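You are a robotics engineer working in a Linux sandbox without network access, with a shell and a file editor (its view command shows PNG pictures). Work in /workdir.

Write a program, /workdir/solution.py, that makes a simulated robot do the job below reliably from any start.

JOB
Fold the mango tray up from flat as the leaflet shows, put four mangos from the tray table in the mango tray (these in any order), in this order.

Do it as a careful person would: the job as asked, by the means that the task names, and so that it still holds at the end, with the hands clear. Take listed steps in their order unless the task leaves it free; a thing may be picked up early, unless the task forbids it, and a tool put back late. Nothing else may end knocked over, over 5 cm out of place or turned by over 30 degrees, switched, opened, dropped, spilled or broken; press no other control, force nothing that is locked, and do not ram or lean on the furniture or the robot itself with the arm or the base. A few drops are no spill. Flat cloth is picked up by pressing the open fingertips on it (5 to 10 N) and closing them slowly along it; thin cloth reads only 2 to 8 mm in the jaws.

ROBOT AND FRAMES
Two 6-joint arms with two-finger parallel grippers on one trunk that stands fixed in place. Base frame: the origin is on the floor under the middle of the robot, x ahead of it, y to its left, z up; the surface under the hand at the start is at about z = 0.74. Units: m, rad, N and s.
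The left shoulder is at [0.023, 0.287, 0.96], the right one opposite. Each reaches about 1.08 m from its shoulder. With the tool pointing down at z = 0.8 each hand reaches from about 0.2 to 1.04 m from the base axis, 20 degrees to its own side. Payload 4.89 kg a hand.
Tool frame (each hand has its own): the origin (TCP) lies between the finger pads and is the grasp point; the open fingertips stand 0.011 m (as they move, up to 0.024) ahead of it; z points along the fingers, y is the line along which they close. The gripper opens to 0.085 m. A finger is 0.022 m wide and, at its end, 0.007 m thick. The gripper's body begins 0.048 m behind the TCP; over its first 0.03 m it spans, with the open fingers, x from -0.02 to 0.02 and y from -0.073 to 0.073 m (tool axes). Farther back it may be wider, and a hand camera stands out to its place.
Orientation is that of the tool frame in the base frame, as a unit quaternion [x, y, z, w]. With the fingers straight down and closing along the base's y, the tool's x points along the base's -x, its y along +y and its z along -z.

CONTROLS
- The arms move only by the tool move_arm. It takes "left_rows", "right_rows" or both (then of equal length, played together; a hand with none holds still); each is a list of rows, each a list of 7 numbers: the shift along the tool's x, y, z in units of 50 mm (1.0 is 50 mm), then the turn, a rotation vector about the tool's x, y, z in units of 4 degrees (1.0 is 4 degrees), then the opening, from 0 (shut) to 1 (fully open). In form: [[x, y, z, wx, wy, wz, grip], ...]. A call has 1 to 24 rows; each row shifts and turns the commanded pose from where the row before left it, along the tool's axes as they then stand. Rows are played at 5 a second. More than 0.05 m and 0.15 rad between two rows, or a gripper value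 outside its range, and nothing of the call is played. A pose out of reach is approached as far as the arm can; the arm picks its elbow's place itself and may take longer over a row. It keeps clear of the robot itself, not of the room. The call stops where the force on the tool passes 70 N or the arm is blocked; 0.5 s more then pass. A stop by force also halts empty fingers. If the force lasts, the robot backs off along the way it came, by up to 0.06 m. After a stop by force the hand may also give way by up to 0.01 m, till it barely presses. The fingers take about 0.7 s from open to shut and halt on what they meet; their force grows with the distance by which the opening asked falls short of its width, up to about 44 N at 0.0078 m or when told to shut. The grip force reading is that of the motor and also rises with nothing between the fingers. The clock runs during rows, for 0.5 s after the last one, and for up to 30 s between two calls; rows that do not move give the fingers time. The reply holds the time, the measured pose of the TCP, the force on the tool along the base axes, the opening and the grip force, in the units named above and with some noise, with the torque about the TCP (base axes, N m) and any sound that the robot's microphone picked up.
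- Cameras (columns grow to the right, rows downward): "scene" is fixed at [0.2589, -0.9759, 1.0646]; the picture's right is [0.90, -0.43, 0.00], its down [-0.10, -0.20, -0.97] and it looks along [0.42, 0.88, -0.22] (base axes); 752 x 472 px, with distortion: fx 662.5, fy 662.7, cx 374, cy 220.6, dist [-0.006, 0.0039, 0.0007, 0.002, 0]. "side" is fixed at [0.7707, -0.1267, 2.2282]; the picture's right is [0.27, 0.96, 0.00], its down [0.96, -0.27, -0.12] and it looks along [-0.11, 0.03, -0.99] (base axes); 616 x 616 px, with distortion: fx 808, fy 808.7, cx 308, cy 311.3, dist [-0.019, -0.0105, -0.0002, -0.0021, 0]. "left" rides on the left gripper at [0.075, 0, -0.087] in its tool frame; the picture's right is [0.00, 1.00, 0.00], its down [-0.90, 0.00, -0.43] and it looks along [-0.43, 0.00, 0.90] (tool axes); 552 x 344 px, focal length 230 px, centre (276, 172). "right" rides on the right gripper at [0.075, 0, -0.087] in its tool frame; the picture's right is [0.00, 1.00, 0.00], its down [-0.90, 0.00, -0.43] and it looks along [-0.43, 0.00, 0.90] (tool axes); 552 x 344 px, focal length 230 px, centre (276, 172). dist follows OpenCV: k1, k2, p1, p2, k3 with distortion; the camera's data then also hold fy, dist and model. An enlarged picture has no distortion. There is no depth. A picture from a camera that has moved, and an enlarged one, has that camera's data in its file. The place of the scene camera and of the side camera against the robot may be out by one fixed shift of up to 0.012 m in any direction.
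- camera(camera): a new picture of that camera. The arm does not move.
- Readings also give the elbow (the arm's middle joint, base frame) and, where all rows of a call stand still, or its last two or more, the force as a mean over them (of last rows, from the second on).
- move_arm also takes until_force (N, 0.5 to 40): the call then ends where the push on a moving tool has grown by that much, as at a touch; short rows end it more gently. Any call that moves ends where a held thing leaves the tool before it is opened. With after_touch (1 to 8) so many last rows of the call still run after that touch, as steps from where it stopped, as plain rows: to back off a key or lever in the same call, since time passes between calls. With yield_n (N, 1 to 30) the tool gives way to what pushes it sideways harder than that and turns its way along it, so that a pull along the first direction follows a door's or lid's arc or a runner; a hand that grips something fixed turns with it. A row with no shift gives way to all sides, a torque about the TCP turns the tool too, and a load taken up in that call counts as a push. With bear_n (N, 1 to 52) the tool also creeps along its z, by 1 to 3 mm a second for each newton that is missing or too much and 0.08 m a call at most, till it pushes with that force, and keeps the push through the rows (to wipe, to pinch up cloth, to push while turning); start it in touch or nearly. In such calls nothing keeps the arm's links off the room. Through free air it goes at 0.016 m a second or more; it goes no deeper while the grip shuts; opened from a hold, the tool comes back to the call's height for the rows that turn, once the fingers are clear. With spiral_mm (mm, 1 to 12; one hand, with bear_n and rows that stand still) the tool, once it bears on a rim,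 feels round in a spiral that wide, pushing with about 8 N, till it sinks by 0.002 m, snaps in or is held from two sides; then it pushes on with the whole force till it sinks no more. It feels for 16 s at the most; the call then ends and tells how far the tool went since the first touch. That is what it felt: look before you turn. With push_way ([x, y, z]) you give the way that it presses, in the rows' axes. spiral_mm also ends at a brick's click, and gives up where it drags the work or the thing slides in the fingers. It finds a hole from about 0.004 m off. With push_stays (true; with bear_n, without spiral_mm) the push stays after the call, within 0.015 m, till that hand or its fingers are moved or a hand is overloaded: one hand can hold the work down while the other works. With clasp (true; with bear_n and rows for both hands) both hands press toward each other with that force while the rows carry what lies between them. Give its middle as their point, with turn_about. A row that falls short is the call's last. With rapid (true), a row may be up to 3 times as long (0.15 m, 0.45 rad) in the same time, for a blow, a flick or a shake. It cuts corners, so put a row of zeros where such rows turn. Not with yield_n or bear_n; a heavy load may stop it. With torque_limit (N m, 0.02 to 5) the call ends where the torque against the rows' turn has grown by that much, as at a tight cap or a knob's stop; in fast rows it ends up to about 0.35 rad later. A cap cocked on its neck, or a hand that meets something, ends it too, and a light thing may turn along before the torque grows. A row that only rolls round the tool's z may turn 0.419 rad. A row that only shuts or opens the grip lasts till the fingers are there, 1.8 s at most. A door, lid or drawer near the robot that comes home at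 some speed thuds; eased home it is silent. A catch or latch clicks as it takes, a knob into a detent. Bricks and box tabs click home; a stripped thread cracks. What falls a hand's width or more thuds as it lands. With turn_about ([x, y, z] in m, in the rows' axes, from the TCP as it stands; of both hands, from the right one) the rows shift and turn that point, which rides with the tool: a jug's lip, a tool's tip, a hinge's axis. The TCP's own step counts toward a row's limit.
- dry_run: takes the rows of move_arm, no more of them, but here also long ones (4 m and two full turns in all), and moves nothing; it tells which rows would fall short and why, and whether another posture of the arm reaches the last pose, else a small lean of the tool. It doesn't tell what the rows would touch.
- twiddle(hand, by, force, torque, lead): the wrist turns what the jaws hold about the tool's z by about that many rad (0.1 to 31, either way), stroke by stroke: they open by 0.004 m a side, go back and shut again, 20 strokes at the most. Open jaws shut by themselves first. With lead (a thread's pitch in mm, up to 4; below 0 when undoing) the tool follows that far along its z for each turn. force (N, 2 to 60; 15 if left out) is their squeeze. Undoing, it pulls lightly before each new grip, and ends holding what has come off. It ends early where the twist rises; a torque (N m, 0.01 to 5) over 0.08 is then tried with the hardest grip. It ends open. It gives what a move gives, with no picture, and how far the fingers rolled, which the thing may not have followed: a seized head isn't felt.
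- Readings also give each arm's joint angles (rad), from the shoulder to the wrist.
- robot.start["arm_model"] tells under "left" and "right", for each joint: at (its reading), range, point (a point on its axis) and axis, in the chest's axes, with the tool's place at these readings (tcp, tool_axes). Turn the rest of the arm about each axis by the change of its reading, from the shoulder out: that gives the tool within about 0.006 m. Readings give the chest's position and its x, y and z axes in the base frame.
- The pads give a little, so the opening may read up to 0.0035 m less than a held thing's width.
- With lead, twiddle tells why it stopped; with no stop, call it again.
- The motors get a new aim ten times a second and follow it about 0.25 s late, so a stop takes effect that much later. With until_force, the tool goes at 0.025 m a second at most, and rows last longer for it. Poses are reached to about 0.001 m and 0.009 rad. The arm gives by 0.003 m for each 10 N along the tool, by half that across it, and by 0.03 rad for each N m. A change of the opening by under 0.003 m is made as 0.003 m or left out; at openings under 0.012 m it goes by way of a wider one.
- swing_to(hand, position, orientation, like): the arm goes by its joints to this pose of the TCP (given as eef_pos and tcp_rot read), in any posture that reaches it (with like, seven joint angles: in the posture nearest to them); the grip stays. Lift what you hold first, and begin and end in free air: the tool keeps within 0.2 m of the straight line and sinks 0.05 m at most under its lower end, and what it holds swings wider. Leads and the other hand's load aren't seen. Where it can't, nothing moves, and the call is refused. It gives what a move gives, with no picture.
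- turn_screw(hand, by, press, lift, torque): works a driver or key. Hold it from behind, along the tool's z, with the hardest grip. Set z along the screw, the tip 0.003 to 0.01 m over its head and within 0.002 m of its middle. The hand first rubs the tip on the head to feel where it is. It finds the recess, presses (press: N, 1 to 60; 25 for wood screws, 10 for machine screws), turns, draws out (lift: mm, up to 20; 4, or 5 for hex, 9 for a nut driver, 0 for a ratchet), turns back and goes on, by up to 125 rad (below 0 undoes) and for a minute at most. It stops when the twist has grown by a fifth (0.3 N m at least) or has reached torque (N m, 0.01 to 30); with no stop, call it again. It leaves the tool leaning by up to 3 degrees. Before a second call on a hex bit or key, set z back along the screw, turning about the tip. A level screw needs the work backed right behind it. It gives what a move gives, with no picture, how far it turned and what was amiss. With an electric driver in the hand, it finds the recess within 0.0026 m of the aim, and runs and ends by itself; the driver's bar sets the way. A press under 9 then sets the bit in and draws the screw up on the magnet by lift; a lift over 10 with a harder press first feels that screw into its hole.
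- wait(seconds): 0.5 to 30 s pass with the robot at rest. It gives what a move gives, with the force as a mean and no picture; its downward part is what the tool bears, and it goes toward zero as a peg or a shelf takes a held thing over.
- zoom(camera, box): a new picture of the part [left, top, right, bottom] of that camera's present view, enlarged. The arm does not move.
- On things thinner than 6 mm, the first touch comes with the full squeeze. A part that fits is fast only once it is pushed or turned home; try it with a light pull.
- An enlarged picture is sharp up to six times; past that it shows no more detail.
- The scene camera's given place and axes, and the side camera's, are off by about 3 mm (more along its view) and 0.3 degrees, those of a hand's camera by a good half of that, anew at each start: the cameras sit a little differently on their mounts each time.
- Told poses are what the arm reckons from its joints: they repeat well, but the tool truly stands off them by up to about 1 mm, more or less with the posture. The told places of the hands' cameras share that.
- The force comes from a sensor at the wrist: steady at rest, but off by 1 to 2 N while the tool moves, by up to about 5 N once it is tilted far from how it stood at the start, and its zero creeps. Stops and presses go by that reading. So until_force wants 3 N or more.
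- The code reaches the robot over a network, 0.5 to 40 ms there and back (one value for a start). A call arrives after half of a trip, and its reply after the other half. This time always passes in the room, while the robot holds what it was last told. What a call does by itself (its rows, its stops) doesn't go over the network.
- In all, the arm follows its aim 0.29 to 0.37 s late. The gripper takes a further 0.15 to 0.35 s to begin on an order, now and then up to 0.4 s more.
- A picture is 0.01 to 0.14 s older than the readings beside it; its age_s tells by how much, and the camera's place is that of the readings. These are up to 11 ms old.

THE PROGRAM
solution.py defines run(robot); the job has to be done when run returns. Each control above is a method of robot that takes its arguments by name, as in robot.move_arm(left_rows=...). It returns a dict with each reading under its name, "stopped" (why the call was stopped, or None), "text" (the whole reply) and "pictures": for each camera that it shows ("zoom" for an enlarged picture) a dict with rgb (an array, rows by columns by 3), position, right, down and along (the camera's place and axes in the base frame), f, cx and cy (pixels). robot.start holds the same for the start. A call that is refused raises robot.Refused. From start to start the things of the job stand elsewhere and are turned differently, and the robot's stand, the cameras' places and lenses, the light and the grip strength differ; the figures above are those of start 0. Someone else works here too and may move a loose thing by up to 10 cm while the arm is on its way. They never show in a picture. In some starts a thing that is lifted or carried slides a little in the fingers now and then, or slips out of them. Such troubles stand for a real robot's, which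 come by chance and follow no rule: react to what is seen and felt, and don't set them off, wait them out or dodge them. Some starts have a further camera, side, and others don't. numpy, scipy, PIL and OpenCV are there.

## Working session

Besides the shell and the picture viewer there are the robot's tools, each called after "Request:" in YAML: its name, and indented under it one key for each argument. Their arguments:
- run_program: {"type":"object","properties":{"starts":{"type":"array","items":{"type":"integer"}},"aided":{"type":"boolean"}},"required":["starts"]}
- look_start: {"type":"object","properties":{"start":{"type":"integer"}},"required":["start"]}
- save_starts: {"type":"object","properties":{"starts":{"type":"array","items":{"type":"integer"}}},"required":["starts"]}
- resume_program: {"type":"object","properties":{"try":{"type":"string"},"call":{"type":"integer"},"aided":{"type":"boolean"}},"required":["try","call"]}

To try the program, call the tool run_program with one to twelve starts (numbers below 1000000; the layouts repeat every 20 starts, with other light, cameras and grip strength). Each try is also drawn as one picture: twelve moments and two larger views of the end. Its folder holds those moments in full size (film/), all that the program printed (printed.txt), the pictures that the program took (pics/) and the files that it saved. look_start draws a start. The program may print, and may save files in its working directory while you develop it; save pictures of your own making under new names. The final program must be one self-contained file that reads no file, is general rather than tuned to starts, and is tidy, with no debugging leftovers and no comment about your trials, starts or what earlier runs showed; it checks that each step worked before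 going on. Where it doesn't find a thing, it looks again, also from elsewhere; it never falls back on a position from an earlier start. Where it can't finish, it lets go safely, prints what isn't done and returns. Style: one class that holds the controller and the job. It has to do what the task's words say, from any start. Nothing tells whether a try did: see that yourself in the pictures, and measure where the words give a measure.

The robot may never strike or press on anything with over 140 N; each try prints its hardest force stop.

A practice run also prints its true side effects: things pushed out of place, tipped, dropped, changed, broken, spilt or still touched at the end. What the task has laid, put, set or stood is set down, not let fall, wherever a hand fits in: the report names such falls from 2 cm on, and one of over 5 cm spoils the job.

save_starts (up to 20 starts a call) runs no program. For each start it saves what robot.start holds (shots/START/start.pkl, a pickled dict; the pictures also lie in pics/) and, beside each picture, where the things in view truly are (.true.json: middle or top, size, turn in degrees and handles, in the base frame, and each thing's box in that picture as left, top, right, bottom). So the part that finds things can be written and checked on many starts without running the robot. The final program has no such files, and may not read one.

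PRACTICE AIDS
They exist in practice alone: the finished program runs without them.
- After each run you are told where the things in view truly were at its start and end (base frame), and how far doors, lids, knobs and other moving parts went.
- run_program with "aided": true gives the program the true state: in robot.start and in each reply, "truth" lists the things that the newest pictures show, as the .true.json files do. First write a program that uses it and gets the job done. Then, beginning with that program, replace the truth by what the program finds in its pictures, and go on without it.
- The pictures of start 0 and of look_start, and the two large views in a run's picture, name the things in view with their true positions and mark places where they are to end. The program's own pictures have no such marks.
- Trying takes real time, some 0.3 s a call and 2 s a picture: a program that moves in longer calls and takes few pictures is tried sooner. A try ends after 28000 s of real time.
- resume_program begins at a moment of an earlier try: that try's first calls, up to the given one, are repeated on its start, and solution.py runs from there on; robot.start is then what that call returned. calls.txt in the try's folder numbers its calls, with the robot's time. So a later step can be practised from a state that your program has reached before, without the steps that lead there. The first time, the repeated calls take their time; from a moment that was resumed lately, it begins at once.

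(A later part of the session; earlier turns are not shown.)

```bash
cd /workdir && sed -n 1,520p dev/job.py
```

```text
"""Fold the flat mango tray up and lay four mangos in it.

Tray axes: the origin is on the table under the middle of the floor, x runs across the
tray away from the robot, y along it to the left, z up. "side" (+1 back, -1 front) names
a long wall and "end" (+1 left, -1 right) an end wall. Lengths are in m, angles in degrees.
"""
import cv2
import numpy as np
from scipy.optimize import minimize
from scipy.spatial.transform import Rotation

X, Y, Z = np.eye(3)
HAND = {1: "left", -1: "right"}

# The blank, measured between its creases.
CARD = 0.003
WALL_X, WALL_HEIGHT = 0.0765, 0.0685
EAR_Y = 0.1448
EAR_OUTLINE = ((0.003, 0), (0.0667, 0), (0.063, 0.048), (0.0505, 0.072), (0.004, 0.072))
END_Y, FLAP_TIP = 0.1474, 0.2905
END_PANELS = ((0.0696, 0.077, 0.077), (0.0065, 0.074, 0.0735), (0.067, 0.0735, 0.0705))
END_MIDDLE, INSIDE_Y = 0.1442, 0.139

# The mangos.
MANGOS = 4
MANGO_RADIUS, MANGO_CORE, MANGO_Z = 0.03, 0.028, 0.026
NET_AREA = 0.0043

# The hands.
FULL_GAP = 0.085
FINGER_HALF = 0.011
TIP_AHEAD = ((0, 0.021, 0.043, 0.064, 0.075, 0.085), (0.0236, 0.0239, 0.022, 0.0179, 0.0148, 0.0109))
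STIFFNESS = 2800.0
HOVER, CARRY = 0.095, 0.125
FORK_GAP = 0.028
TRIES = 5

# Fingertip paths at an end wall as (y, z, lean): under the flap and up, then astride it and down.
RAISE_PATH = ((0.288, 0.011, 5), (0.27, 0.035, 15), (0.248, 0.056, 25), (0.228, 0.078, 28))
TOPPLE_PATH = ((0.208, 0.09, 30), (0.17, 0.099, 30), (0.132, 0.095, 32), (0.141, 0.087, 30))
ROLL_PATH = ((0.148, 0.079, 30), (0.139, 0.067, 30), (0.1374, 0.0574, 28), (0.1365, 0.0488, 22),
             (0.1357, 0.04, 12), (0.135, 0.032, 0), (0.135, 0.009, 0))


class MangoTrayJob:
    """A step that goes wrong raises RuntimeError; the hands then withdraw, look and try again."""

    def __init__(self, robot):
        self.robot = robot
        self.readings = robot.start
        self.aim = {hand: (*self.measured(hand), 1.0) for hand in HAND.values()}
        self.zero = {}
        self.clicks = {1: 0, -1: 0}
        self.end_in_work = 1
        self.origin, self.yaw = np.array([0.6, 0.0, 0.74]), 0.0
        self.table_felt = False
        self.shape = {("wall", side): 0 for side in HAND}
        self.shape.update({("ear", side, end): 0 for side in HAND for end in HAND})
        self.shape.update({("end", end): (0, 0, 0) for end in HAND})
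        self.views = []

    # ------------------------------------------------------------------ frames and poses

    @staticmethod
    def turn(axis, degrees):
        return Rotation.from_rotvec(axis * np.radians(degrees)).as_matrix()

    @staticmethod
    def polar(radius, degrees):
        return radius * np.cos(np.radians(degrees)), radius * np.sin(np.radians(degrees))

    @property
    def axes(self):
        return self.turn(Z, self.yaw)

    def in_tray(self, points):
        return (points - self.origin) @ self.axes

    def pose(self, x, y, z, lean=0.0, gap=0.0, roll=0.0):
        """Tool pose with the fingertips' middle at a tray point.

        At roll 0 the jaws close along y and the camera is on the robot's side; lean tips
        the gripper's body toward +y.
        """
        tool = self.axes @ self.turn(X, -lean) @ self.turn(Z, roll) @ np.diag([-1.0, 1.0, -1.0])
        tips = self.origin + self.axes @ np.array([x, y, z])
        return tips - tool[:, 2] * np.interp(gap, *TIP_AHEAD), tool, gap / FULL_GAP

    def measured(self, hand):
        return (np.array(self.readings[f"{hand}_eef_pos"]),
                Rotation.from_quat(self.readings[f"{hand}_tcp_rot"]).as_matrix())

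    def gap(self, hand):
        return self.readings[f"{hand}_finger_gap"]

    def tips(self, hand):
        position, tool = self.measured(hand)
        return self.in_tray(position + tool[:, 2] * np.interp(self.gap(hand), *TIP_AHEAD))

    def force(self, hand):
        """Force on the tool in tray axes, counted from the last tare."""
        return (np.array(self.readings[f"{hand}_contact_force"]) - self.zero.get(hand, 0.0)) @ self.axes

    def tare(self, *hands):
        for hand in hands:
            self.zero[hand] = np.array(self.readings[f"{hand}_contact_force"])

    def shifted(self, hand, shift=(0, 0, 0), gap=None):
        position, tool, grip = self.aim[hand]
        return position + self.axes @ np.asarray(shift, float), tool, grip if gap is None else gap / FULL_GAP

    # ------------------------------------------------------------------ motion

    def listen(self, reply):
        for line in reply.get("text", "").splitlines():
            if line.startswith("heard"):
                self.clicks[self.end_in_work] += line.count("click")
        return reply

    def resync(self):
        self.aim = {hand: (*self.measured(hand), aim[2]) for hand, aim in self.aim.items()}

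    def rows(self, hand, path, step):
        rows = []
        for target, goal_tool, grip in path:
            position, tool, _ = self.aim[hand]
            shift, twist = target - position, Rotation.from_matrix(tool.T @ goal_tool).as_rotvec()
            count = max(1, int(np.ceil(max(np.linalg.norm(shift) / step, np.linalg.norm(twist) / 0.145))))
            for _ in range(count):
                row = (*(tool.T @ shift / count / 0.05), *(np.degrees(twist / count) / 4), np.clip(grip, 0, 1))
                rows.append([float(value) for value in row])
                tool = tool @ Rotation.from_rotvec(twist / count).as_matrix()
            self.aim[hand] = (target, goal_tool, grip)
        return rows

    def attempt(self, paths, step=0.048, guard=None, rest=0):
        """Run the hands through their poses. Returns why the robot stopped early, or None."""
        rows = {hand: self.rows(hand, path, step) for hand, path in paths.items()}
        count = max(map(len, rows.values())) + rest
        for own in rows.values():
            own += [[0.0] * 6 + own[-1][6:]] * (count - len(own))
        options = {"until_force": guard} if guard else {}
        for first in range(0, count, 24):
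            batch = {f"{hand}_rows": own[first:first + 24] for hand, own in rows.items()}
            try:
                self.readings = self.listen(self.robot.move_arm(**batch, **options))
                stopped = self.readings["stopped"]
            except self.robot.Refused as refusal:
                stopped = str(refusal)
            if stopped:
                self.resync()
                return stopped
        return None

    def move(self, paths, **options):
        stopped = self.attempt(paths, **options)
        if stopped:
            raise RuntimeError(stopped)

    def travel(self, paths):
        """Move through free air, come to rest and make sure that the hands got there."""
        self.move(paths, rest=1)
        for hand in paths:
            position, tool = self.measured(hand)
            miss = np.linalg.norm(position - self.aim[hand][0])
            self.aim[hand] = (position, tool, self.aim[hand][2])
            if miss > 0.015:
                raise RuntimeError(f"the {hand} hand fell short of its aim")

    def grip(self, hand, gap):
        return self.attempt({hand: [self.shifted(hand, gap=gap)]}, rest=2)

    def press(self, wanted, rounds=5, tolerance=2.0):
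        """Shift the aims till the tools bear the wanted forces; None leaves an axis alone."""
        for _ in range(rounds):
            paths = {}
            for hand, goal in wanted.items():
                missing = np.nan_to_num(np.array(goal, float) - self.force(hand))
                if np.linalg.norm(missing) > tolerance:
                    paths[hand] = [self.shifted(hand, -0.85 * missing / STIFFNESS)]
            if not paths:
                return
            self.move(paths, step=0.004)

    def withdraw(self):
        """Let go of the card and lift both hands straight up."""
        paths = {}
        for hand in HAND.values():
            rise = 0.16 - self.tips(hand)[2]
            if rise > 0.01:
                if 0.002 < self.gap(hand) < 0.02:
                    self.grip(hand, FORK_GAP)
                position, tool = self.measured(hand)
                paths[hand] = [(position + Z * lift, tool, self.aim[hand][2]) for lift in (0.002, rise)]
        if paths:
            self.attempt(paths)

    # ------------------------------------------------------------------ pictures

    def view(self, picture):
        """Sort a picture's pixels. "card" runs from +1 on green card to -1 on bare table."""
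        rgb = cv2.GaussianBlur(picture["rgb"].astype(np.float32) / 255, (0, 0), 0.8)
        hue, colour, light = cv2.split(cv2.cvtColor(rgb, cv2.COLOR_RGB2HSV))
        greenness = (rgb[..., 1] - rgb[..., 0]) / (rgb[..., 1] + rgb[..., 0] + 0.01)
        brown = (hue > 15) & (hue < 47) & (colour > 0.26) & (light > 0.2)
        wood_hue, wood_colour, wood_light, wood_green = (
            [np.median(plane[brown]) for plane in (hue, colour, light, greenness)]
            if brown.sum() > 500 else (33, 0.4, 0.6, -0.1))
        yellow = (hue > wood_hue + 13) & (hue < 85) & (colour > 0.42) & (light > 0.15)
        net = cv2.morphologyEx(yellow.astype(np.uint8), cv2.MORPH_CLOSE, np.ones((7, 7)))
        net = cv2.morphologyEx(net, cv2.MORPH_OPEN, np.ones((5, 5)))
        card = np.clip((greenness - wood_green - 0.13) / 0.09, -1, 1)
        green = (card > 0) & (hue < 175) & (colour > 0.2) & (light > 0.08)
        wood = (card <= 0) & (hue > 12) & (hue < 100) & (colour > 0.66 * wood_colour) & (light > 0.33 * wood_light)
        card = card * ((green | wood) & (net == 0))
        return {"eye": np.array(picture["position"]), "net": net, "card": card.astype(np.float32),
                "axes": np.array([picture["right"], picture["down"], picture["along"]]),
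                "f": picture["f"], "centre": np.array([picture["cx"], picture["cy"]]) - 0.5}

    def look(self, *hands):
        self.views = [self.view(self.listen(self.robot.camera(camera=hand))["pictures"][hand])
                      for hand in hands or HAND.values()]

    @staticmethod
    def project(view, points):
        local = (points - view["eye"]) @ view["axes"].T
        return view["centre"] + view["f"] * local[..., :2] / np.maximum(local[..., 2:], 0.01)

    def card_at(self, view, points):
        column, row = np.moveaxis(np.rint(self.project(view, points)).astype(int) + 1, -1, 0)
        padded = np.pad(view["card"], 1)
        return padded[np.clip(row, 0, padded.shape[0] - 1), np.clip(column, 0, padded.shape[1] - 1)]

    # ------------------------------------------------------------------ finding the tray

    def panels(self, shape):
        """Outlines of the tray's panels in tray axes, for given crease angles."""
        middle = Z * CARD / 2
        outlines = [[middle + X * x * WALL_X + Y * y * END_Y for x, y in ((1, 1), (1, -1), (-1, -1), (-1, 1))]]
        for side in HAND:
            cos, sin = self.polar(1, shape["wall", side])
            foot, up, inward = middle + X * side * WALL_X, X * side * cos + Z * sin, Z * cos - X * side * sin
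            outlines.append([foot + up * h * WALL_HEIGHT + Y * y * EAR_Y
                             for h, y in ((0, 1), (1, 1), (1, -1), (0, -1))])
            for end in HAND:
                cos, sin = self.polar(1, shape["ear", side, end])
                outlines.append([foot + Y * end * (EAR_Y + r * cos) + inward * r * sin + up * h
                                 for h, r in EAR_OUTLINE])
        for end in HAND:
            near = middle + Y * end * END_Y
            for (length, wide, narrow), angle in zip(END_PANELS, np.cumsum(shape["end", end])):
                out, up = self.polar(length, angle)
                far = near + Y * end * out + Z * up
                outlines.append([near - X * wide, near + X * wide, far + X * narrow, far - X * narrow])
                near = far
        return [np.array(outline) for outline in outlines]

    def faces(self, view, shape):
        """The panels' faces that are turned toward a camera."""
        eye, faces = self.in_tray(view["eye"]), []
        for outline in self.panels(shape):
            normal = np.cross(outline[1] - outline[0], outline[2] - outline[1])
            normal *= np.sign(normal @ (eye - outline[0])) / np.linalg.norm(normal)
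            faces.append(outline + normal * CARD / 2)
        return faces

    def silhouette(self, view, faces, origin, yaw):
        """The share of each pixel that the tray covers."""
        height, width = view["card"].shape
        mask, axes = np.zeros((2 * height, 2 * width), np.uint8), self.turn(Z, yaw)
        for face in faces:
            corners = 2 * self.project(view, origin + face @ axes.T) + 0.5
            cv2.fillConvexPoly(mask, np.rint(16 * corners).astype(np.int32), 255, shift=4)
        return cv2.resize(mask, (width, height), interpolation=cv2.INTER_AREA).astype(np.float32) / 255

    def agreement(self, faces, origin, yaw):
        """Green covered less table covered, if the tray stood there."""
        return sum(float(np.vdot(self.silhouette(view, own, origin, yaw), view["card"]))
                   for view, own in zip(self.views, faces))

    def fit_tray(self):
        """Refine the tray's place. Returns whether it then matches the pictures."""
        faces = [self.faces(view, self.shape) for view in self.views]
        for reach in (0.012, 0.003):
            axes = self.axes

            def place(change):
                return self.origin + axes[:, :2] @ change[:2], self.yaw + 250 * change[2]

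            simplex = np.vstack([np.zeros(3), reach * np.eye(3)])
            best = minimize(lambda change: -self.agreement(faces, *place(change)), np.zeros(3), method="Nelder-Mead",
                            options={"initial_simplex": simplex, "xatol": 3e-4, "fatol": np.inf, "maxfev": 120})
            self.origin, self.yaw = place(best.x)
        return self.misfit(faces) < 0.2

    def misfit(self, faces):
        """The share of wrong pixels in bands just inside and just outside the tray's outline."""
        right = wrong = 0
        for view, own in zip(self.views, faces):
            mask = (self.silhouette(view, own, self.origin, self.yaw) > 0.5).astype(np.uint8)
            depth = cv2.distanceTransform(mask, cv2.DIST_L2, 3) - cv2.distanceTransform(1 - mask, cv2.DIST_L2, 3)
            depth *= (view["eye"][2] - self.origin[2]) / view["f"]
            votes = (np.sign(depth) * view["card"])[(np.abs(depth) > 0.004) & (np.abs(depth) < 0.016)]
            right, wrong = right + (votes > 0.5).sum(), wrong + (votes < -0.5).sum()
        return 2 * wrong / (right + wrong) if right > 1000 else 1.0

    def search_tray(self, reach, swing):
        """Try a grid of places and turns round the present estimate and refine the best."""
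        points = []
        for outline in self.panels(self.shape):
            first, second = outline[1] - outline[0], outline[-1] - outline[0]
            shares = [(np.arange(count) + 0.5) / count
                      for count in (round(np.linalg.norm(edge) / 0.022) for edge in (first, second))]
            points += [outline[0] + a * first + b * second for a in shares[0] for b in shares[1]]
        steps = np.arange(-reach, reach + 0.001, 0.015)
        origins = self.origin + np.array([(x, y, 0) for x in steps for y in steps])
        yaws = self.yaw + np.arange(-swing, swing + 1, 6)
        scores = [sum(self.card_at(view, origins[:, None] + np.array(points) @ self.turn(Z, yaw).T).sum(axis=1)
                      for view in self.views) for yaw in yaws]
        turn, place = np.unravel_index(np.argmax(scores), np.shape(scores))
        self.origin, self.yaw = origins[place], yaws[turn]
        return self.fit_tray()

    def overview(self, x, y, spread=0.2):
        """Look down with both hands, from either side of a place on the table."""
        tool = np.diag([-1.0, 1.0, -1.0])
        self.attempt({hand: [(np.array([np.clip(x, 0.38, 0.74), y + end * spread, self.origin[2] + 0.32]), tool, 0.0)]
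                      for end, hand in HAND.items()}, rest=1)
        self.resync()
        self.look()

    def survey(self, stages=({},)):
        """Find the tray from above. Returns which of the given stages it has reached."""
        origin, yaw = self.origin, self.yaw
        for dx, dy in ((0, 0), (-0.12, 0.08), (0.12, -0.08)):
            self.overview(origin[0] - 0.04 + dx, origin[1] + dy)
            for reach in (0, 0.15, 0.33):
                self.origin, self.yaw = origin, yaw
                if reach:
                    self.search_tray(reach, 48)
                for _ in range(2):
                    scores = [self.agreement([self.faces(view, {**self.shape, **stage}) for view in self.views],
                                             self.origin, self.yaw) for stage in stages]
                    stage = int(np.argmax(scores))
                    self.shape.update(stages[stage])
                    if self.fit_tray():
                        return stage
        self.origin, self.yaw = origin, yaw
        raise RuntimeError("the tray is not to be seen")

    def confirm_tray(self):
        """Look once more from close by, in case the tray has been moved."""
        origin, yaw = self.origin, self.yaw
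        self.look()
        if not self.fit_tray() or np.linalg.norm(self.origin - origin) > 0.01 or abs(self.yaw - yaw) > 3:
            self.origin, self.yaw = origin, yaw
            raise RuntimeError("the tray is not where it was")

    # ------------------------------------------------------------------ finding mangos

    def mangos_in(self, view):
        """Mangos by their yellow nets: place and heading in tray axes, and how much is seen."""
        count, labels = cv2.connectedComponents(view["net"])
        found = []
        for label in range(1, count):
            pixels = np.argwhere(labels == label)[:, ::-1]
            rays = np.column_stack([(pixels - view["centre"]) / view["f"], np.ones(len(pixels))]) @ view["axes"]
            if len(pixels) < 60 or rays[:, 2].max() > -0.1:
                continue
            depths = (self.origin[2] + MANGO_Z - view["eye"][2]) / rays[:, 2]
            areas = (depths / view["f"]) ** 2 / np.linalg.norm(rays, axis=1)
            points = self.in_tray(view["eye"] + rays * depths[:, None])
            pieces = max(1, int(areas.sum() / NET_AREA + 0.45))
            order = np.argsort(points @ np.linalg.eigh(np.cov(points.T, aweights=areas))[1][:, -1])
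            piece = np.minimum(np.cumsum(areas[order]) / areas.sum() * pieces, pieces - 0.5).astype(int)
            for own in (order[piece == index] for index in range(pieces)):
                centre = np.average(points[own], axis=0, weights=areas[own])
                sight = centre - self.in_tray(view["eye"])
                across = points[own] - np.outer(points[own] @ sight, sight) / (sight @ sight)
                axis = np.linalg.eigh(np.cov(across.T, aweights=areas[own]))[1][:, -1]
                axis = axis - sight * axis[2] / sight[2]
                heading = (np.degrees(np.arctan2(axis[1], axis[0])) + self.yaw + 90) % 180 - 90 - self.yaw
                if areas[own].sum() > 0.25 * NET_AREA and np.linalg.norm(centre) < 0.7:
                    found.append({"at": centre[:2], "heading": heading, "seen": areas[own].sum() / NET_AREA,
                                  "span": np.percentile(points[own, 1], (1, 99)),
                                  "range": np.linalg.norm(sight)})
        return found

    def mangos(self):
        """Each mango in the latest pictures once, from the view that shows it best."""
        found = []
        sightings = [mango for view in self.views for mango in self.mangos_in(view)]
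        for mango in sorted(sightings, key=lambda mango: mango["range"] + max(0, 0.8 - mango["seen"])):
            if all(np.linalg.norm(mango["at"] - other["at"]) > 0.042 for other in found):
                found.append(mango)
        return found

    @staticmethod
    def is_packed(mango):
        return abs(mango["at"][0]) < WALL_X and abs(mango["at"][1]) < INSIDE_Y

    def core(self, at, heading):
        """Points along a mango's axis; its body lies within MANGO_RADIUS of them."""
        return at + np.outer(np.linspace(-1, 1, 5), self.polar(MANGO_CORE, heading))

    # ------------------------------------------------------------------ handling mangos

    def detour(self, start, goal, height, **options):
        """A path between tray points that keeps on the robot's side of the leaflet."""
        ahead = np.array(self.polar(1, -self.yaw))
        corners = [point - ahead * max(0.0, point @ ahead - 0.07) for point in (np.asarray(start), np.asarray(goal))]
        return [self.pose(*point, height, **options)
                for point, corner in ((corners[0], start), (corners[1], goal))
                if np.linalg.norm(point - corner) > 0.03 and np.linalg.norm(np.subtract(goal, start)) > 0.15]

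    def pick(self, mango):
        """Grip a mango across its middle and lift it. Returns the hand and its heading."""
        hand = HAND[1 if mango["at"] @ self.polar(1, 90 - self.yaw) > 0 else -1]
        for _ in range(4):
            over = self.pose(*mango["at"], 0.15, gap=FULL_GAP, roll=mango["heading"])
            self.travel({hand: self.detour(self.tips(hand)[:2], mango["at"], 0.25, gap=FULL_GAP) + [over]})
            self.look(hand)
            loose = [other for other in self.mangos() if not self.is_packed(other)]
            nearest = min(loose, key=lambda other: np.linalg.norm(other["at"] - mango["at"]), default=None)
            if nearest is None or np.linalg.norm(nearest["at"] - mango["at"]) > 0.16:
                raise RuntimeError("a mango is not where it was")
            settled = np.linalg.norm(nearest["at"] - mango["at"]) < 0.02 and nearest["seen"] > 0.75
            mango = nearest
            if settled:
                break
        else:
            raise RuntimeError("a mango cannot be seen whole")
        above, around = (self.pose(*mango["at"], z, gap=0.08, roll=mango["heading"]) for z in (0.068, 0.021))
        self.move({hand: [above]})
        self.move({hand: [around]}, guard=6)
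        for gap in (0.053, 0.048, 0.043):
            self.grip(hand, gap)
            if self.gap(hand) > gap + 0.002:
                break
        else:
            self.grip(hand, FULL_GAP)
            raise RuntimeError("the jaws closed on nothing")
        self.move({hand: [self.shifted(hand, Z * 0.01), self.shifted(hand, Z * (CARRY - self.tips(hand)[2]))]}, step=0.03)
        return hand, mango["heading"]

    def holds(self, hand):
        return self.gap(hand) > self.aim[hand][2] * FULL_GAP + 0.0015

    def carry(self, hand, at, **options):
        grip, gap = self.aim[hand][2], self.gap(hand)
        path = self.detour(self.tips(hand)[:2], at, CARRY, gap=gap, roll=options.get("roll", 0))
        path.append(self.pose(*at, CARRY, gap=gap, **options))
        self.travel({hand: [(position, tool, grip) for position, tool, _ in path]})
        if not self.holds(hand):
            raise RuntimeError("a mango slipped out of the jaws")

    def set_down(self, hand, at, floor, lean=0.0, roll=0.0):
        """Lower the held mango till it bears, open a little and draw the fingers out."""
        grip, gap = self.aim[hand][2], self.gap(hand)
        x, y = at[0], at[1] - 0.008 * np.sin(np.radians(lean))
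        above, below = (self.pose(x, y, floor + z, lean, gap, roll)[:2] + (grip,) for z in (0.085, 0.008))
        self.move({hand: [above]})
        self.attempt({hand: [below]}, guard=5)
        if self.holds(hand) and self.tips(hand)[2] > floor + 0.034:
            self.move({hand: [self.shifted(hand, Z * (CARRY - self.tips(hand)[2]))]})
            raise RuntimeError("a mango met something on its way down")
        self.grip(hand, gap + 0.009)
        position, tool, grip = self.aim[hand]
        self.attempt({hand: [(position - tool[:, 2] * back, tool, grip) for back in (0.015, 0.03, 0.05, 0.11)]})

    def clearance(self, at, heading):
        """Room between a mango and all that the card and the fingers still have to sweep."""
        boxes = [(WALL_X + WALL_HEIGHT + 0.003, 0.219), (0.18, 0.03)]
        core = self.core(at, heading)
        if self.shape["end", 1 if at[1] > 0 else -1][0] < 90:
            boxes += [(WALL_X, FLAP_TIP + 0.005), (0.016, FLAP_TIP + 0.032)]
        return min(np.linalg.norm(np.maximum(np.abs(core) - box, 0), axis=1).min() for box in boxes) - MANGO_RADIUS

    def free_spot(self, mango):
        """The nearest place for a mango where there is bare table all round."""
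        steps = np.arange(-0.22, 0.221, 0.01)
        shifts = sorted(((x, y) for x in steps for y in steps), key=lambda shift: np.hypot(*shift))
        ring = np.array([self.polar(radius, angle) for radius in (0.03, 0.06) for angle in range(0, 360, 30)])
        for at in mango["at"] + np.array(shifts):
            if self.clearance(at, mango["heading"]) < 0.025:
                continue
            spots = (self.core(at, mango["heading"])[:, None] + ring).reshape(-1, 2)
            points = self.origin + spots @ self.axes[:, :2].T
            bare = np.any([self.card_at(view, points) < -0.5 for view in self.views], axis=0)
            own = np.linalg.norm(spots[:, None] - self.core(mango["at"], mango["heading"]), axis=2).min(axis=1) < 0.045
            if np.mean(bare | own) > 0.93:
                return at
        raise RuntimeError("there is no free place for a mango that lies in the way")

    def make_room(self):
        """Set aside every mango that lies in the way of the folding."""
        for _ in range(2 * MANGOS):
            blockers = [mango for mango in self.mangos() if self.clearance(mango["at"], mango["heading"]) < 0.002]
            if not blockers:
                return
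            spot = self.free_spot(blockers[0])
            hand, heading = self.pick(blockers[0])
            self.carry(hand, spot, roll=heading)
            self.set_down(hand, spot, 0.0, roll=heading)
            self.survey()
        raise RuntimeError("a mango stays in the way")

    def next_slot(self, packed, end):
        """Where the next mango goes, as (y, lean): the ends first, leaning clear of the wall."""
        spans = sorted(tuple(mango["span"]) for mango in packed)
        bounds = [-INSIDE_Y, *np.ravel(spans), INSIDE_Y]
        gaps = list(zip(bounds[::2], bounds[1::2]))
        for near in (end, -end):
            low, high = gaps[-1 if near > 0 else 0]
            if high - low > 0.08:
                return near * (INSIDE_Y - 0.046), -near * 20.0
        low, high = max(gaps, key=lambda gap: gap[1] - gap[0])
        if high - low > 0.115:
            return (high - 0.038 if end > 0 else low + 0.038), -end * 10.0
        return (low + high) / 2, 0.0
```

```bash
cd /workdir && sed -n 520,810p dev/job.py
```

```text
        return (low + high) / 2, 0.0

    def find_loose_mango(self):
        x, y = self.origin[:2]
        for place in (None, (x - 0.2, y, 0.35), (x + 0.1, y, 0.42), (x - 0.04, y, 0.5)):
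            if place:
                self.overview(*place)
            loose = [mango for mango in self.mangos() if not self.is_packed(mango)]
            if loose:
                return loose
        raise RuntimeError("no further mango is to be seen")

    def pack_one(self, packed):
        filled = sum(np.sign(mango["at"][1]) for mango in packed)
        mango = min(self.find_loose_mango(),
                    key=lambda mango: np.linalg.norm(mango["at"]) + filled * np.sign(mango["at"][1]))
        end = 1 if mango["at"] @ self.polar(1, 90 - self.yaw) > 0 else -1
        y, lean = self.next_slot(packed, end)
        tool = np.diag([-1.0, 1.0, -1.0])
        self.travel({HAND[-end]: [(self.origin + np.array([-0.06, -end * 0.33, 0.32]), tool, 0.0)]})
        hand, _ = self.pick(mango)
        for _ in range(3):
            self.carry(hand, (0.0, y), lean=lean)
            origin, yaw = self.origin, self.yaw
            self.look()
            if not (self.fit_tray() or self.search_tray(0.15, 48)):
                self.origin, self.yaw = origin, yaw
                raise RuntimeError("the tray is not where it was")
            if np.linalg.norm(self.origin - origin) < 0.01:
                break
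        self.set_down(hand, (0.0, y), CARD, lean)

    def put_back(self):
        """Set down on the table whatever mango is still held."""
        for end, hand in HAND.items():
            if self.gap(hand) > 0.04 and self.holds(hand):
                self.move({hand: [self.shifted(hand, Z * (CARRY - self.tips(hand)[2]))]})
                self.carry(hand, (0.0, end * 0.26))
                self.look(hand)
                spot = self.free_spot({"at": np.array([0.0, end * 0.26]), "heading": 0.0})
                self.carry(hand, spot)
                self.set_down(hand, spot, 0.0)

    def pack(self):
        for _ in range(MANGOS + 2 * TRIES):
            packed = [mango for mango in self.mangos() if self.is_packed(mango)]
            if len(packed) >= MANGOS:
                return
            try:
                self.pack_one(packed)
            except RuntimeError as trouble:
                print(f"Packing a mango: {trouble}.")
                self.put_back()
            self.withdraw()
            self.survey()
        raise RuntimeError("not all four mangos are in the tray")

    # ------------------------------------------------------------------ folding

    def hold_floor(self, holder, spot, lean, force, worker, above, edge=False):
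        """Bring both hands over the tray and pin its floor with one of them.

        The other waits at the tray point "above" (x, y, roll), or with edge stands there on the table.
        """
        x, y, roll = above
        self.travel({holder: [self.pose(*spot, HOVER, lean)], worker: [self.pose(x, y, HOVER, roll=roll)]})
        self.confirm_tray()
        if any(mango["seen"] > 0.75 and self.clearance(mango["at"], mango["heading"]) < -0.004
               for mango in self.mangos()):
            raise RuntimeError("a mango lies in the way")
        if not self.table_felt:
            self.feel_table(worker, x, y)
        paths = {holder: [self.pose(*spot, CARD + 0.006, lean)]}
        if edge:
            paths[worker] = [self.pose(x, y, 0.003, roll=roll)]
        self.move(paths, guard=8, rest=1)
        self.tare(holder, worker)
        paths = {holder: [self.shifted(holder, -Z * (0.006 + 0.7 * force[2] / STIFFNESS))]}
        wanted = {holder: force}
        if edge:
            paths[worker], wanted[worker] = [self.shifted(worker, -Z * 0.004)], (None, None, 2.5)
        self.move(paths, step=0.004)
        self.press(wanted, rounds=3)
        if self.force(holder)[2] < 0.6 * force[2]:
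            raise RuntimeError("the floor is not held")

    def feel_table(self, hand, x, y):
        self.move({hand: [self.pose(x, y, 0.025)]}, guard=8)
        if not self.attempt({hand: [self.pose(x, y, -0.02)]}, step=0.003, guard=3):
            raise RuntimeError("the table was not felt")
        height = self.tips(hand)[2]
        if abs(height) > 0.002:
            self.origin = self.origin + Z * height
        self.table_felt = True
        if abs(height) > 0.002:
            raise RuntimeError("the table's height had to be corrected")

    def lift_edge(self, hand, outward, edge, length, push, angle):
        """Push a fingertip against a panel's edge and carry the edge up on an arc about its crease."""
        start = self.tips(hand) @ outward
        self.move({hand: [self.shifted(hand, outward * (edge + FINGER_HALF - 0.003 - start))]}, step=0.003)
        goal = np.where(outward != 0, outward * push, np.nan)
        goal[2] = 2.5
        self.press({hand: goal})
        offset = self.tips(hand) @ outward - FINGER_HALF - edge
        if offset < -0.008 or self.force(hand) @ outward < 0.6 * push:
            raise RuntimeError("the finger missed the card's edge")
        self.origin = self.origin + self.axes @ outward * offset
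        radius = length - (self.measured(hand)[0] - self.aim[hand][0]) @ self.axes @ outward
        arc = [self.polar(radius, part) for part in np.arange(4, angle + 1, 4)]
        release = [self.polar(length + extra, angle) for extra in (0.006, 0.025)]
        arc, release = ([self.shifted(hand, outward * (out - radius) + Z * up) for out, up in points]
                        for points in (arc, release))
        self.move({hand: arc})
        if np.linalg.norm(self.force(hand)) < 4:
            raise RuntimeError("the edge slipped off the finger")
        self.move({hand: release})

    def raise_wall(self, side, stage):
        """Lift a long wall, then fold it nearly flat onto the floor so that it springs back upright."""
        worker, holder = HAND[1], HAND[-1]
        edge = WALL_X + WALL_HEIGHT
        self.hold_floor(holder, (-side * 0.035, -0.025), -30, (-side * 8, None, 38),
                        worker, (side * (edge + 0.019), -0.015, 0), edge=stage == 0)
        if stage == 0:
            self.lift_edge(worker, X * side, edge, WALL_HEIGHT, 22, 76)

        def pusher(angle):
            out, up = self.polar(0.057, angle)
            return self.pose(side * (WALL_X + FINGER_HALF + out), 0.06, CARD / 2 + up)

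        behind = [self.pose(side * x, 0.06, z) for x, z in ((0.158, 0.07), (0.158, 0.014), (0.138, 0.026), (0.11, 0.05))]
        self.move({worker: behind[:2]})
        self.move({worker: behind[2:] + [pusher(angle) for angle in range(80, 171, 10)]}, step=0.012)
        for angle in range(174, 187, 4):
            x, _, z = self.tips(worker)
            if np.degrees(np.arctan2(z - CARD, side * x - FINGER_HALF - WALL_X)) > 161.5 \
                    or np.linalg.norm(self.force(worker)) > 36:
                break
            self.move({worker: [pusher(angle)]})
        if np.linalg.norm(self.force(worker)) < 4:
            raise RuntimeError("the wall was not under the finger")
        self.move({worker: [pusher(angle) for angle in range(160, 69, -15)] + [self.pose(side * 0.125, 0.06, 0.06)]})

    def fold_ears(self, end, _stage):
        """Sweep both ears of an end round to the long walls, so that they spring back square."""
        worker, holder = HAND[end], HAND[-end]

        def finger(side, angle, z=0.033):
            (out, inward), (back, aside) = self.polar(0.05, angle), self.polar(0.0125, angle - 90)
            return self.pose(side * (WALL_X - inward - aside), end * (EAR_Y + out + back), z)

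        self.hold_floor(holder, (0.0, -end * 0.045), -end * 10, (None, None, 25), worker, (0.0, end * 0.2, 0))
        for side in (-1, 1):
            self.move({worker: [finger(side, -70, HOVER), finger(side, -70, 0.07), finger(side, -70)]})
            sweep = [*range(-55, 171, 15), 178, 178, *range(160, 59, -20)]
            self.move({worker: [finger(side, angle) for angle in sweep] + [finger(side, 60, HOVER)]})
        if end == 1:
            self.square_walls(worker, end)

    def square_walls(self, hand, end):
        """Nudge the long walls upright, so that the ears' tops pass under the end walls."""
        for side in (1, -1):
            outside, beside, against = (self.pose(side * (x + FINGER_HALF), end * 0.09, z)
                                        for x, z in ((0.105, HOVER), (0.1, 0.055), (0.0745, 0.055)))
            self.move({hand: [outside, beside]})
            self.move({hand: [against, against, beside]}, step=0.007)
            self.move({hand: [outside]})

    def fold_end(self, end, stage):
        """Raise an end flap, roll its inner wall over the ears and press the tabs home."""
        worker, holder = HAND[end], HAND[-end]
        self.end_in_work = end

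        def fork(path, gap=FORK_GAP):
            return [self.pose(0, end * y, z, end * lean, gap) for y, z, lean in path]

        self.hold_floor(holder, (0.0, -end * 0.045), -end * 10, (None, -end * 4, 36), worker,
                        (0.0, end * (FLAP_TIP + 0.018), -end * 90 if stage == 0 else 0), edge=stage == 0)
        if stage == 0:
            self.lift_edge(worker, Y * end, FLAP_TIP, END_PANELS[2][0] + 0.002, 15, 64)
        if stage <= 2:
            self.move({worker: fork(((0.303, 0.085, 0), (0.303, 0.008, 0)), 0.0)})
            self.move({worker: fork(RAISE_PATH, 0.0) + fork(TOPPLE_PATH)}, step=0.01)
            self.lower_fork(worker, fork(ROLL_PATH))
        elif stage == 3:
            self.move({worker: fork(((0.22, 0.13, 45), (0.215, 0.07, 45)), 0.07)})
            self.move({worker: fork(((0.126, 0.078, 45),), 0.07) + fork(((0.139, 0.075, 40),))}, step=0.01)
            self.lower_fork(worker, fork(ROLL_PATH[1:]))
        else:
            self.move({worker: fork(((0.135, HOVER, 0),), 0.04)})
            self.move({worker: fork(((0.135, 0.03, 0),), 0.04)}, guard=15)
            self.lower_fork(worker, fork(ROLL_PATH[-1:]))
        position, tool = self.measured(holder)
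        self.move({holder: [(position + Z * lift, tool, 0.0) for lift in (0.003, HOVER)]})
        self.squeeze_end(worker, end)
        self.press_tabs(worker, end)

    def lower_fork(self, hand, path):
        """Run down a path with the card sliding through the jaws, which the robot may take for a loss."""
        for _ in range(TRIES):
            stopped = self.attempt({hand: path}, step=0.008)
            if not stopped:
                return
            if "left the tool" not in stopped:
                break
            height = self.measured(hand)[0][2]
            path = [pose for pose in path[:-1] if pose[0][2] < height] + path[-1:]
        raise RuntimeError(stopped)

    def squeeze_end(self, hand, end):
        """Pinch inner and outer wall together low down, which walks the tabs over to their slots."""
        for _ in range(4):
            self.grip(hand, 0.0)
            self.attempt({hand: [self.shifted(hand)]}, rest=2)
            thickness = self.gap(hand)
            self.grip(hand, 0.024)
            if thickness < 0.0115:
                break
        if not 2.4 * CARD < thickness < 0.0115:
            raise RuntimeError("the end wall did not close round the ears")
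        self.origin = self.origin + self.axes @ Y * (self.tips(hand)[1] - end * END_MIDDLE)
        self.move({hand: [self.pose(0, end * END_MIDDLE, z, gap=0.024) for z in (0.025, HOVER)]})

    def press_tabs(self, hand, end):
        self.grip(hand, 0.0)
        for x in (0.0, 0.04, -0.04):
            self.move({hand: [self.pose(x, end * END_MIDDLE, z) for z in (0.088, 0.079)]}, rest=1)
            self.tare(hand)
            self.move({hand: [self.shifted(hand, -Z * 0.012)]}, step=0.004)
            self.press({hand: (None, None, 27)}, rounds=3, tolerance=3)
            self.move({hand: [self.pose(x, end * END_MIDDLE, 0.088)]})
            if self.clicks[end] >= 2:
                return
        raise RuntimeError("the tabs did not click")

    def achieve(self, name, step, which, stages):
        """Repeat a folding step till it runs through and the pictures show the last of its stages."""
        stage = 0
        for _ in range(TRIES):
            try:
                self.make_room()
                step(which, stage)
                self.shape.update(stages[-1])
                trouble = None
            except RuntimeError as error:
                trouble = error
                print(f"Folding the {name}: {trouble}.")
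                self.put_back()
            self.withdraw()
            stage = self.survey(stages)
            if not trouble and stage == len(stages) - 1:
                return
        raise RuntimeError(f"the {name} could not be folded")

    def fold(self):
        for side, name in ((1, "back wall"), (-1, "front wall")):
            self.achieve(name, self.raise_wall, side,
                         [{("wall", side): wall, ("ear", side, 1): ear, ("ear", side, -1): ear}
                          for wall, ear in ((0, 0), (30, 0), (50, 0), (68, 0), (85, -38))])
        for end, wall in ((-1, 83), (1, 87)):
            self.achieve(f"{HAND[end]} ears", self.fold_ears, end,
                         [{("ear", 1, end): back, ("ear", -1, end): front, ("wall", 1): wall, ("wall", -1): wall}
                          for back, front in ((-38, -38), (-38, 86), (86, -38), (0, 86), (86, 0), (86, 86))])
        for end in HAND:
            self.achieve(f"{HAND[end]} end wall", self.fold_end, end,
                         [{("end", end): angles}
                          for angles in ((0, 0, 0), (0, 0, 30), (40, 5, 30), (52, 30, 70), (90, 90, 90))])

    def run(self):
        undone = "the tray is not folded and the mangos are not packed"
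        try:
            self.views = [self.view(self.robot.start["pictures"][hand]) for hand in HAND.values()]
            self.search_tray(0.3, 48)
            self.survey()
            self.fold()
            undone = "the mangos are not all packed"
            self.pack()
            print("The tray is folded and holds four mangos.")
        except RuntimeError as trouble:
            print(f"Giving up, {undone}: {trouble}.")
        self.withdraw()


def run(robot):
    MangoTrayJob(robot).run()
```

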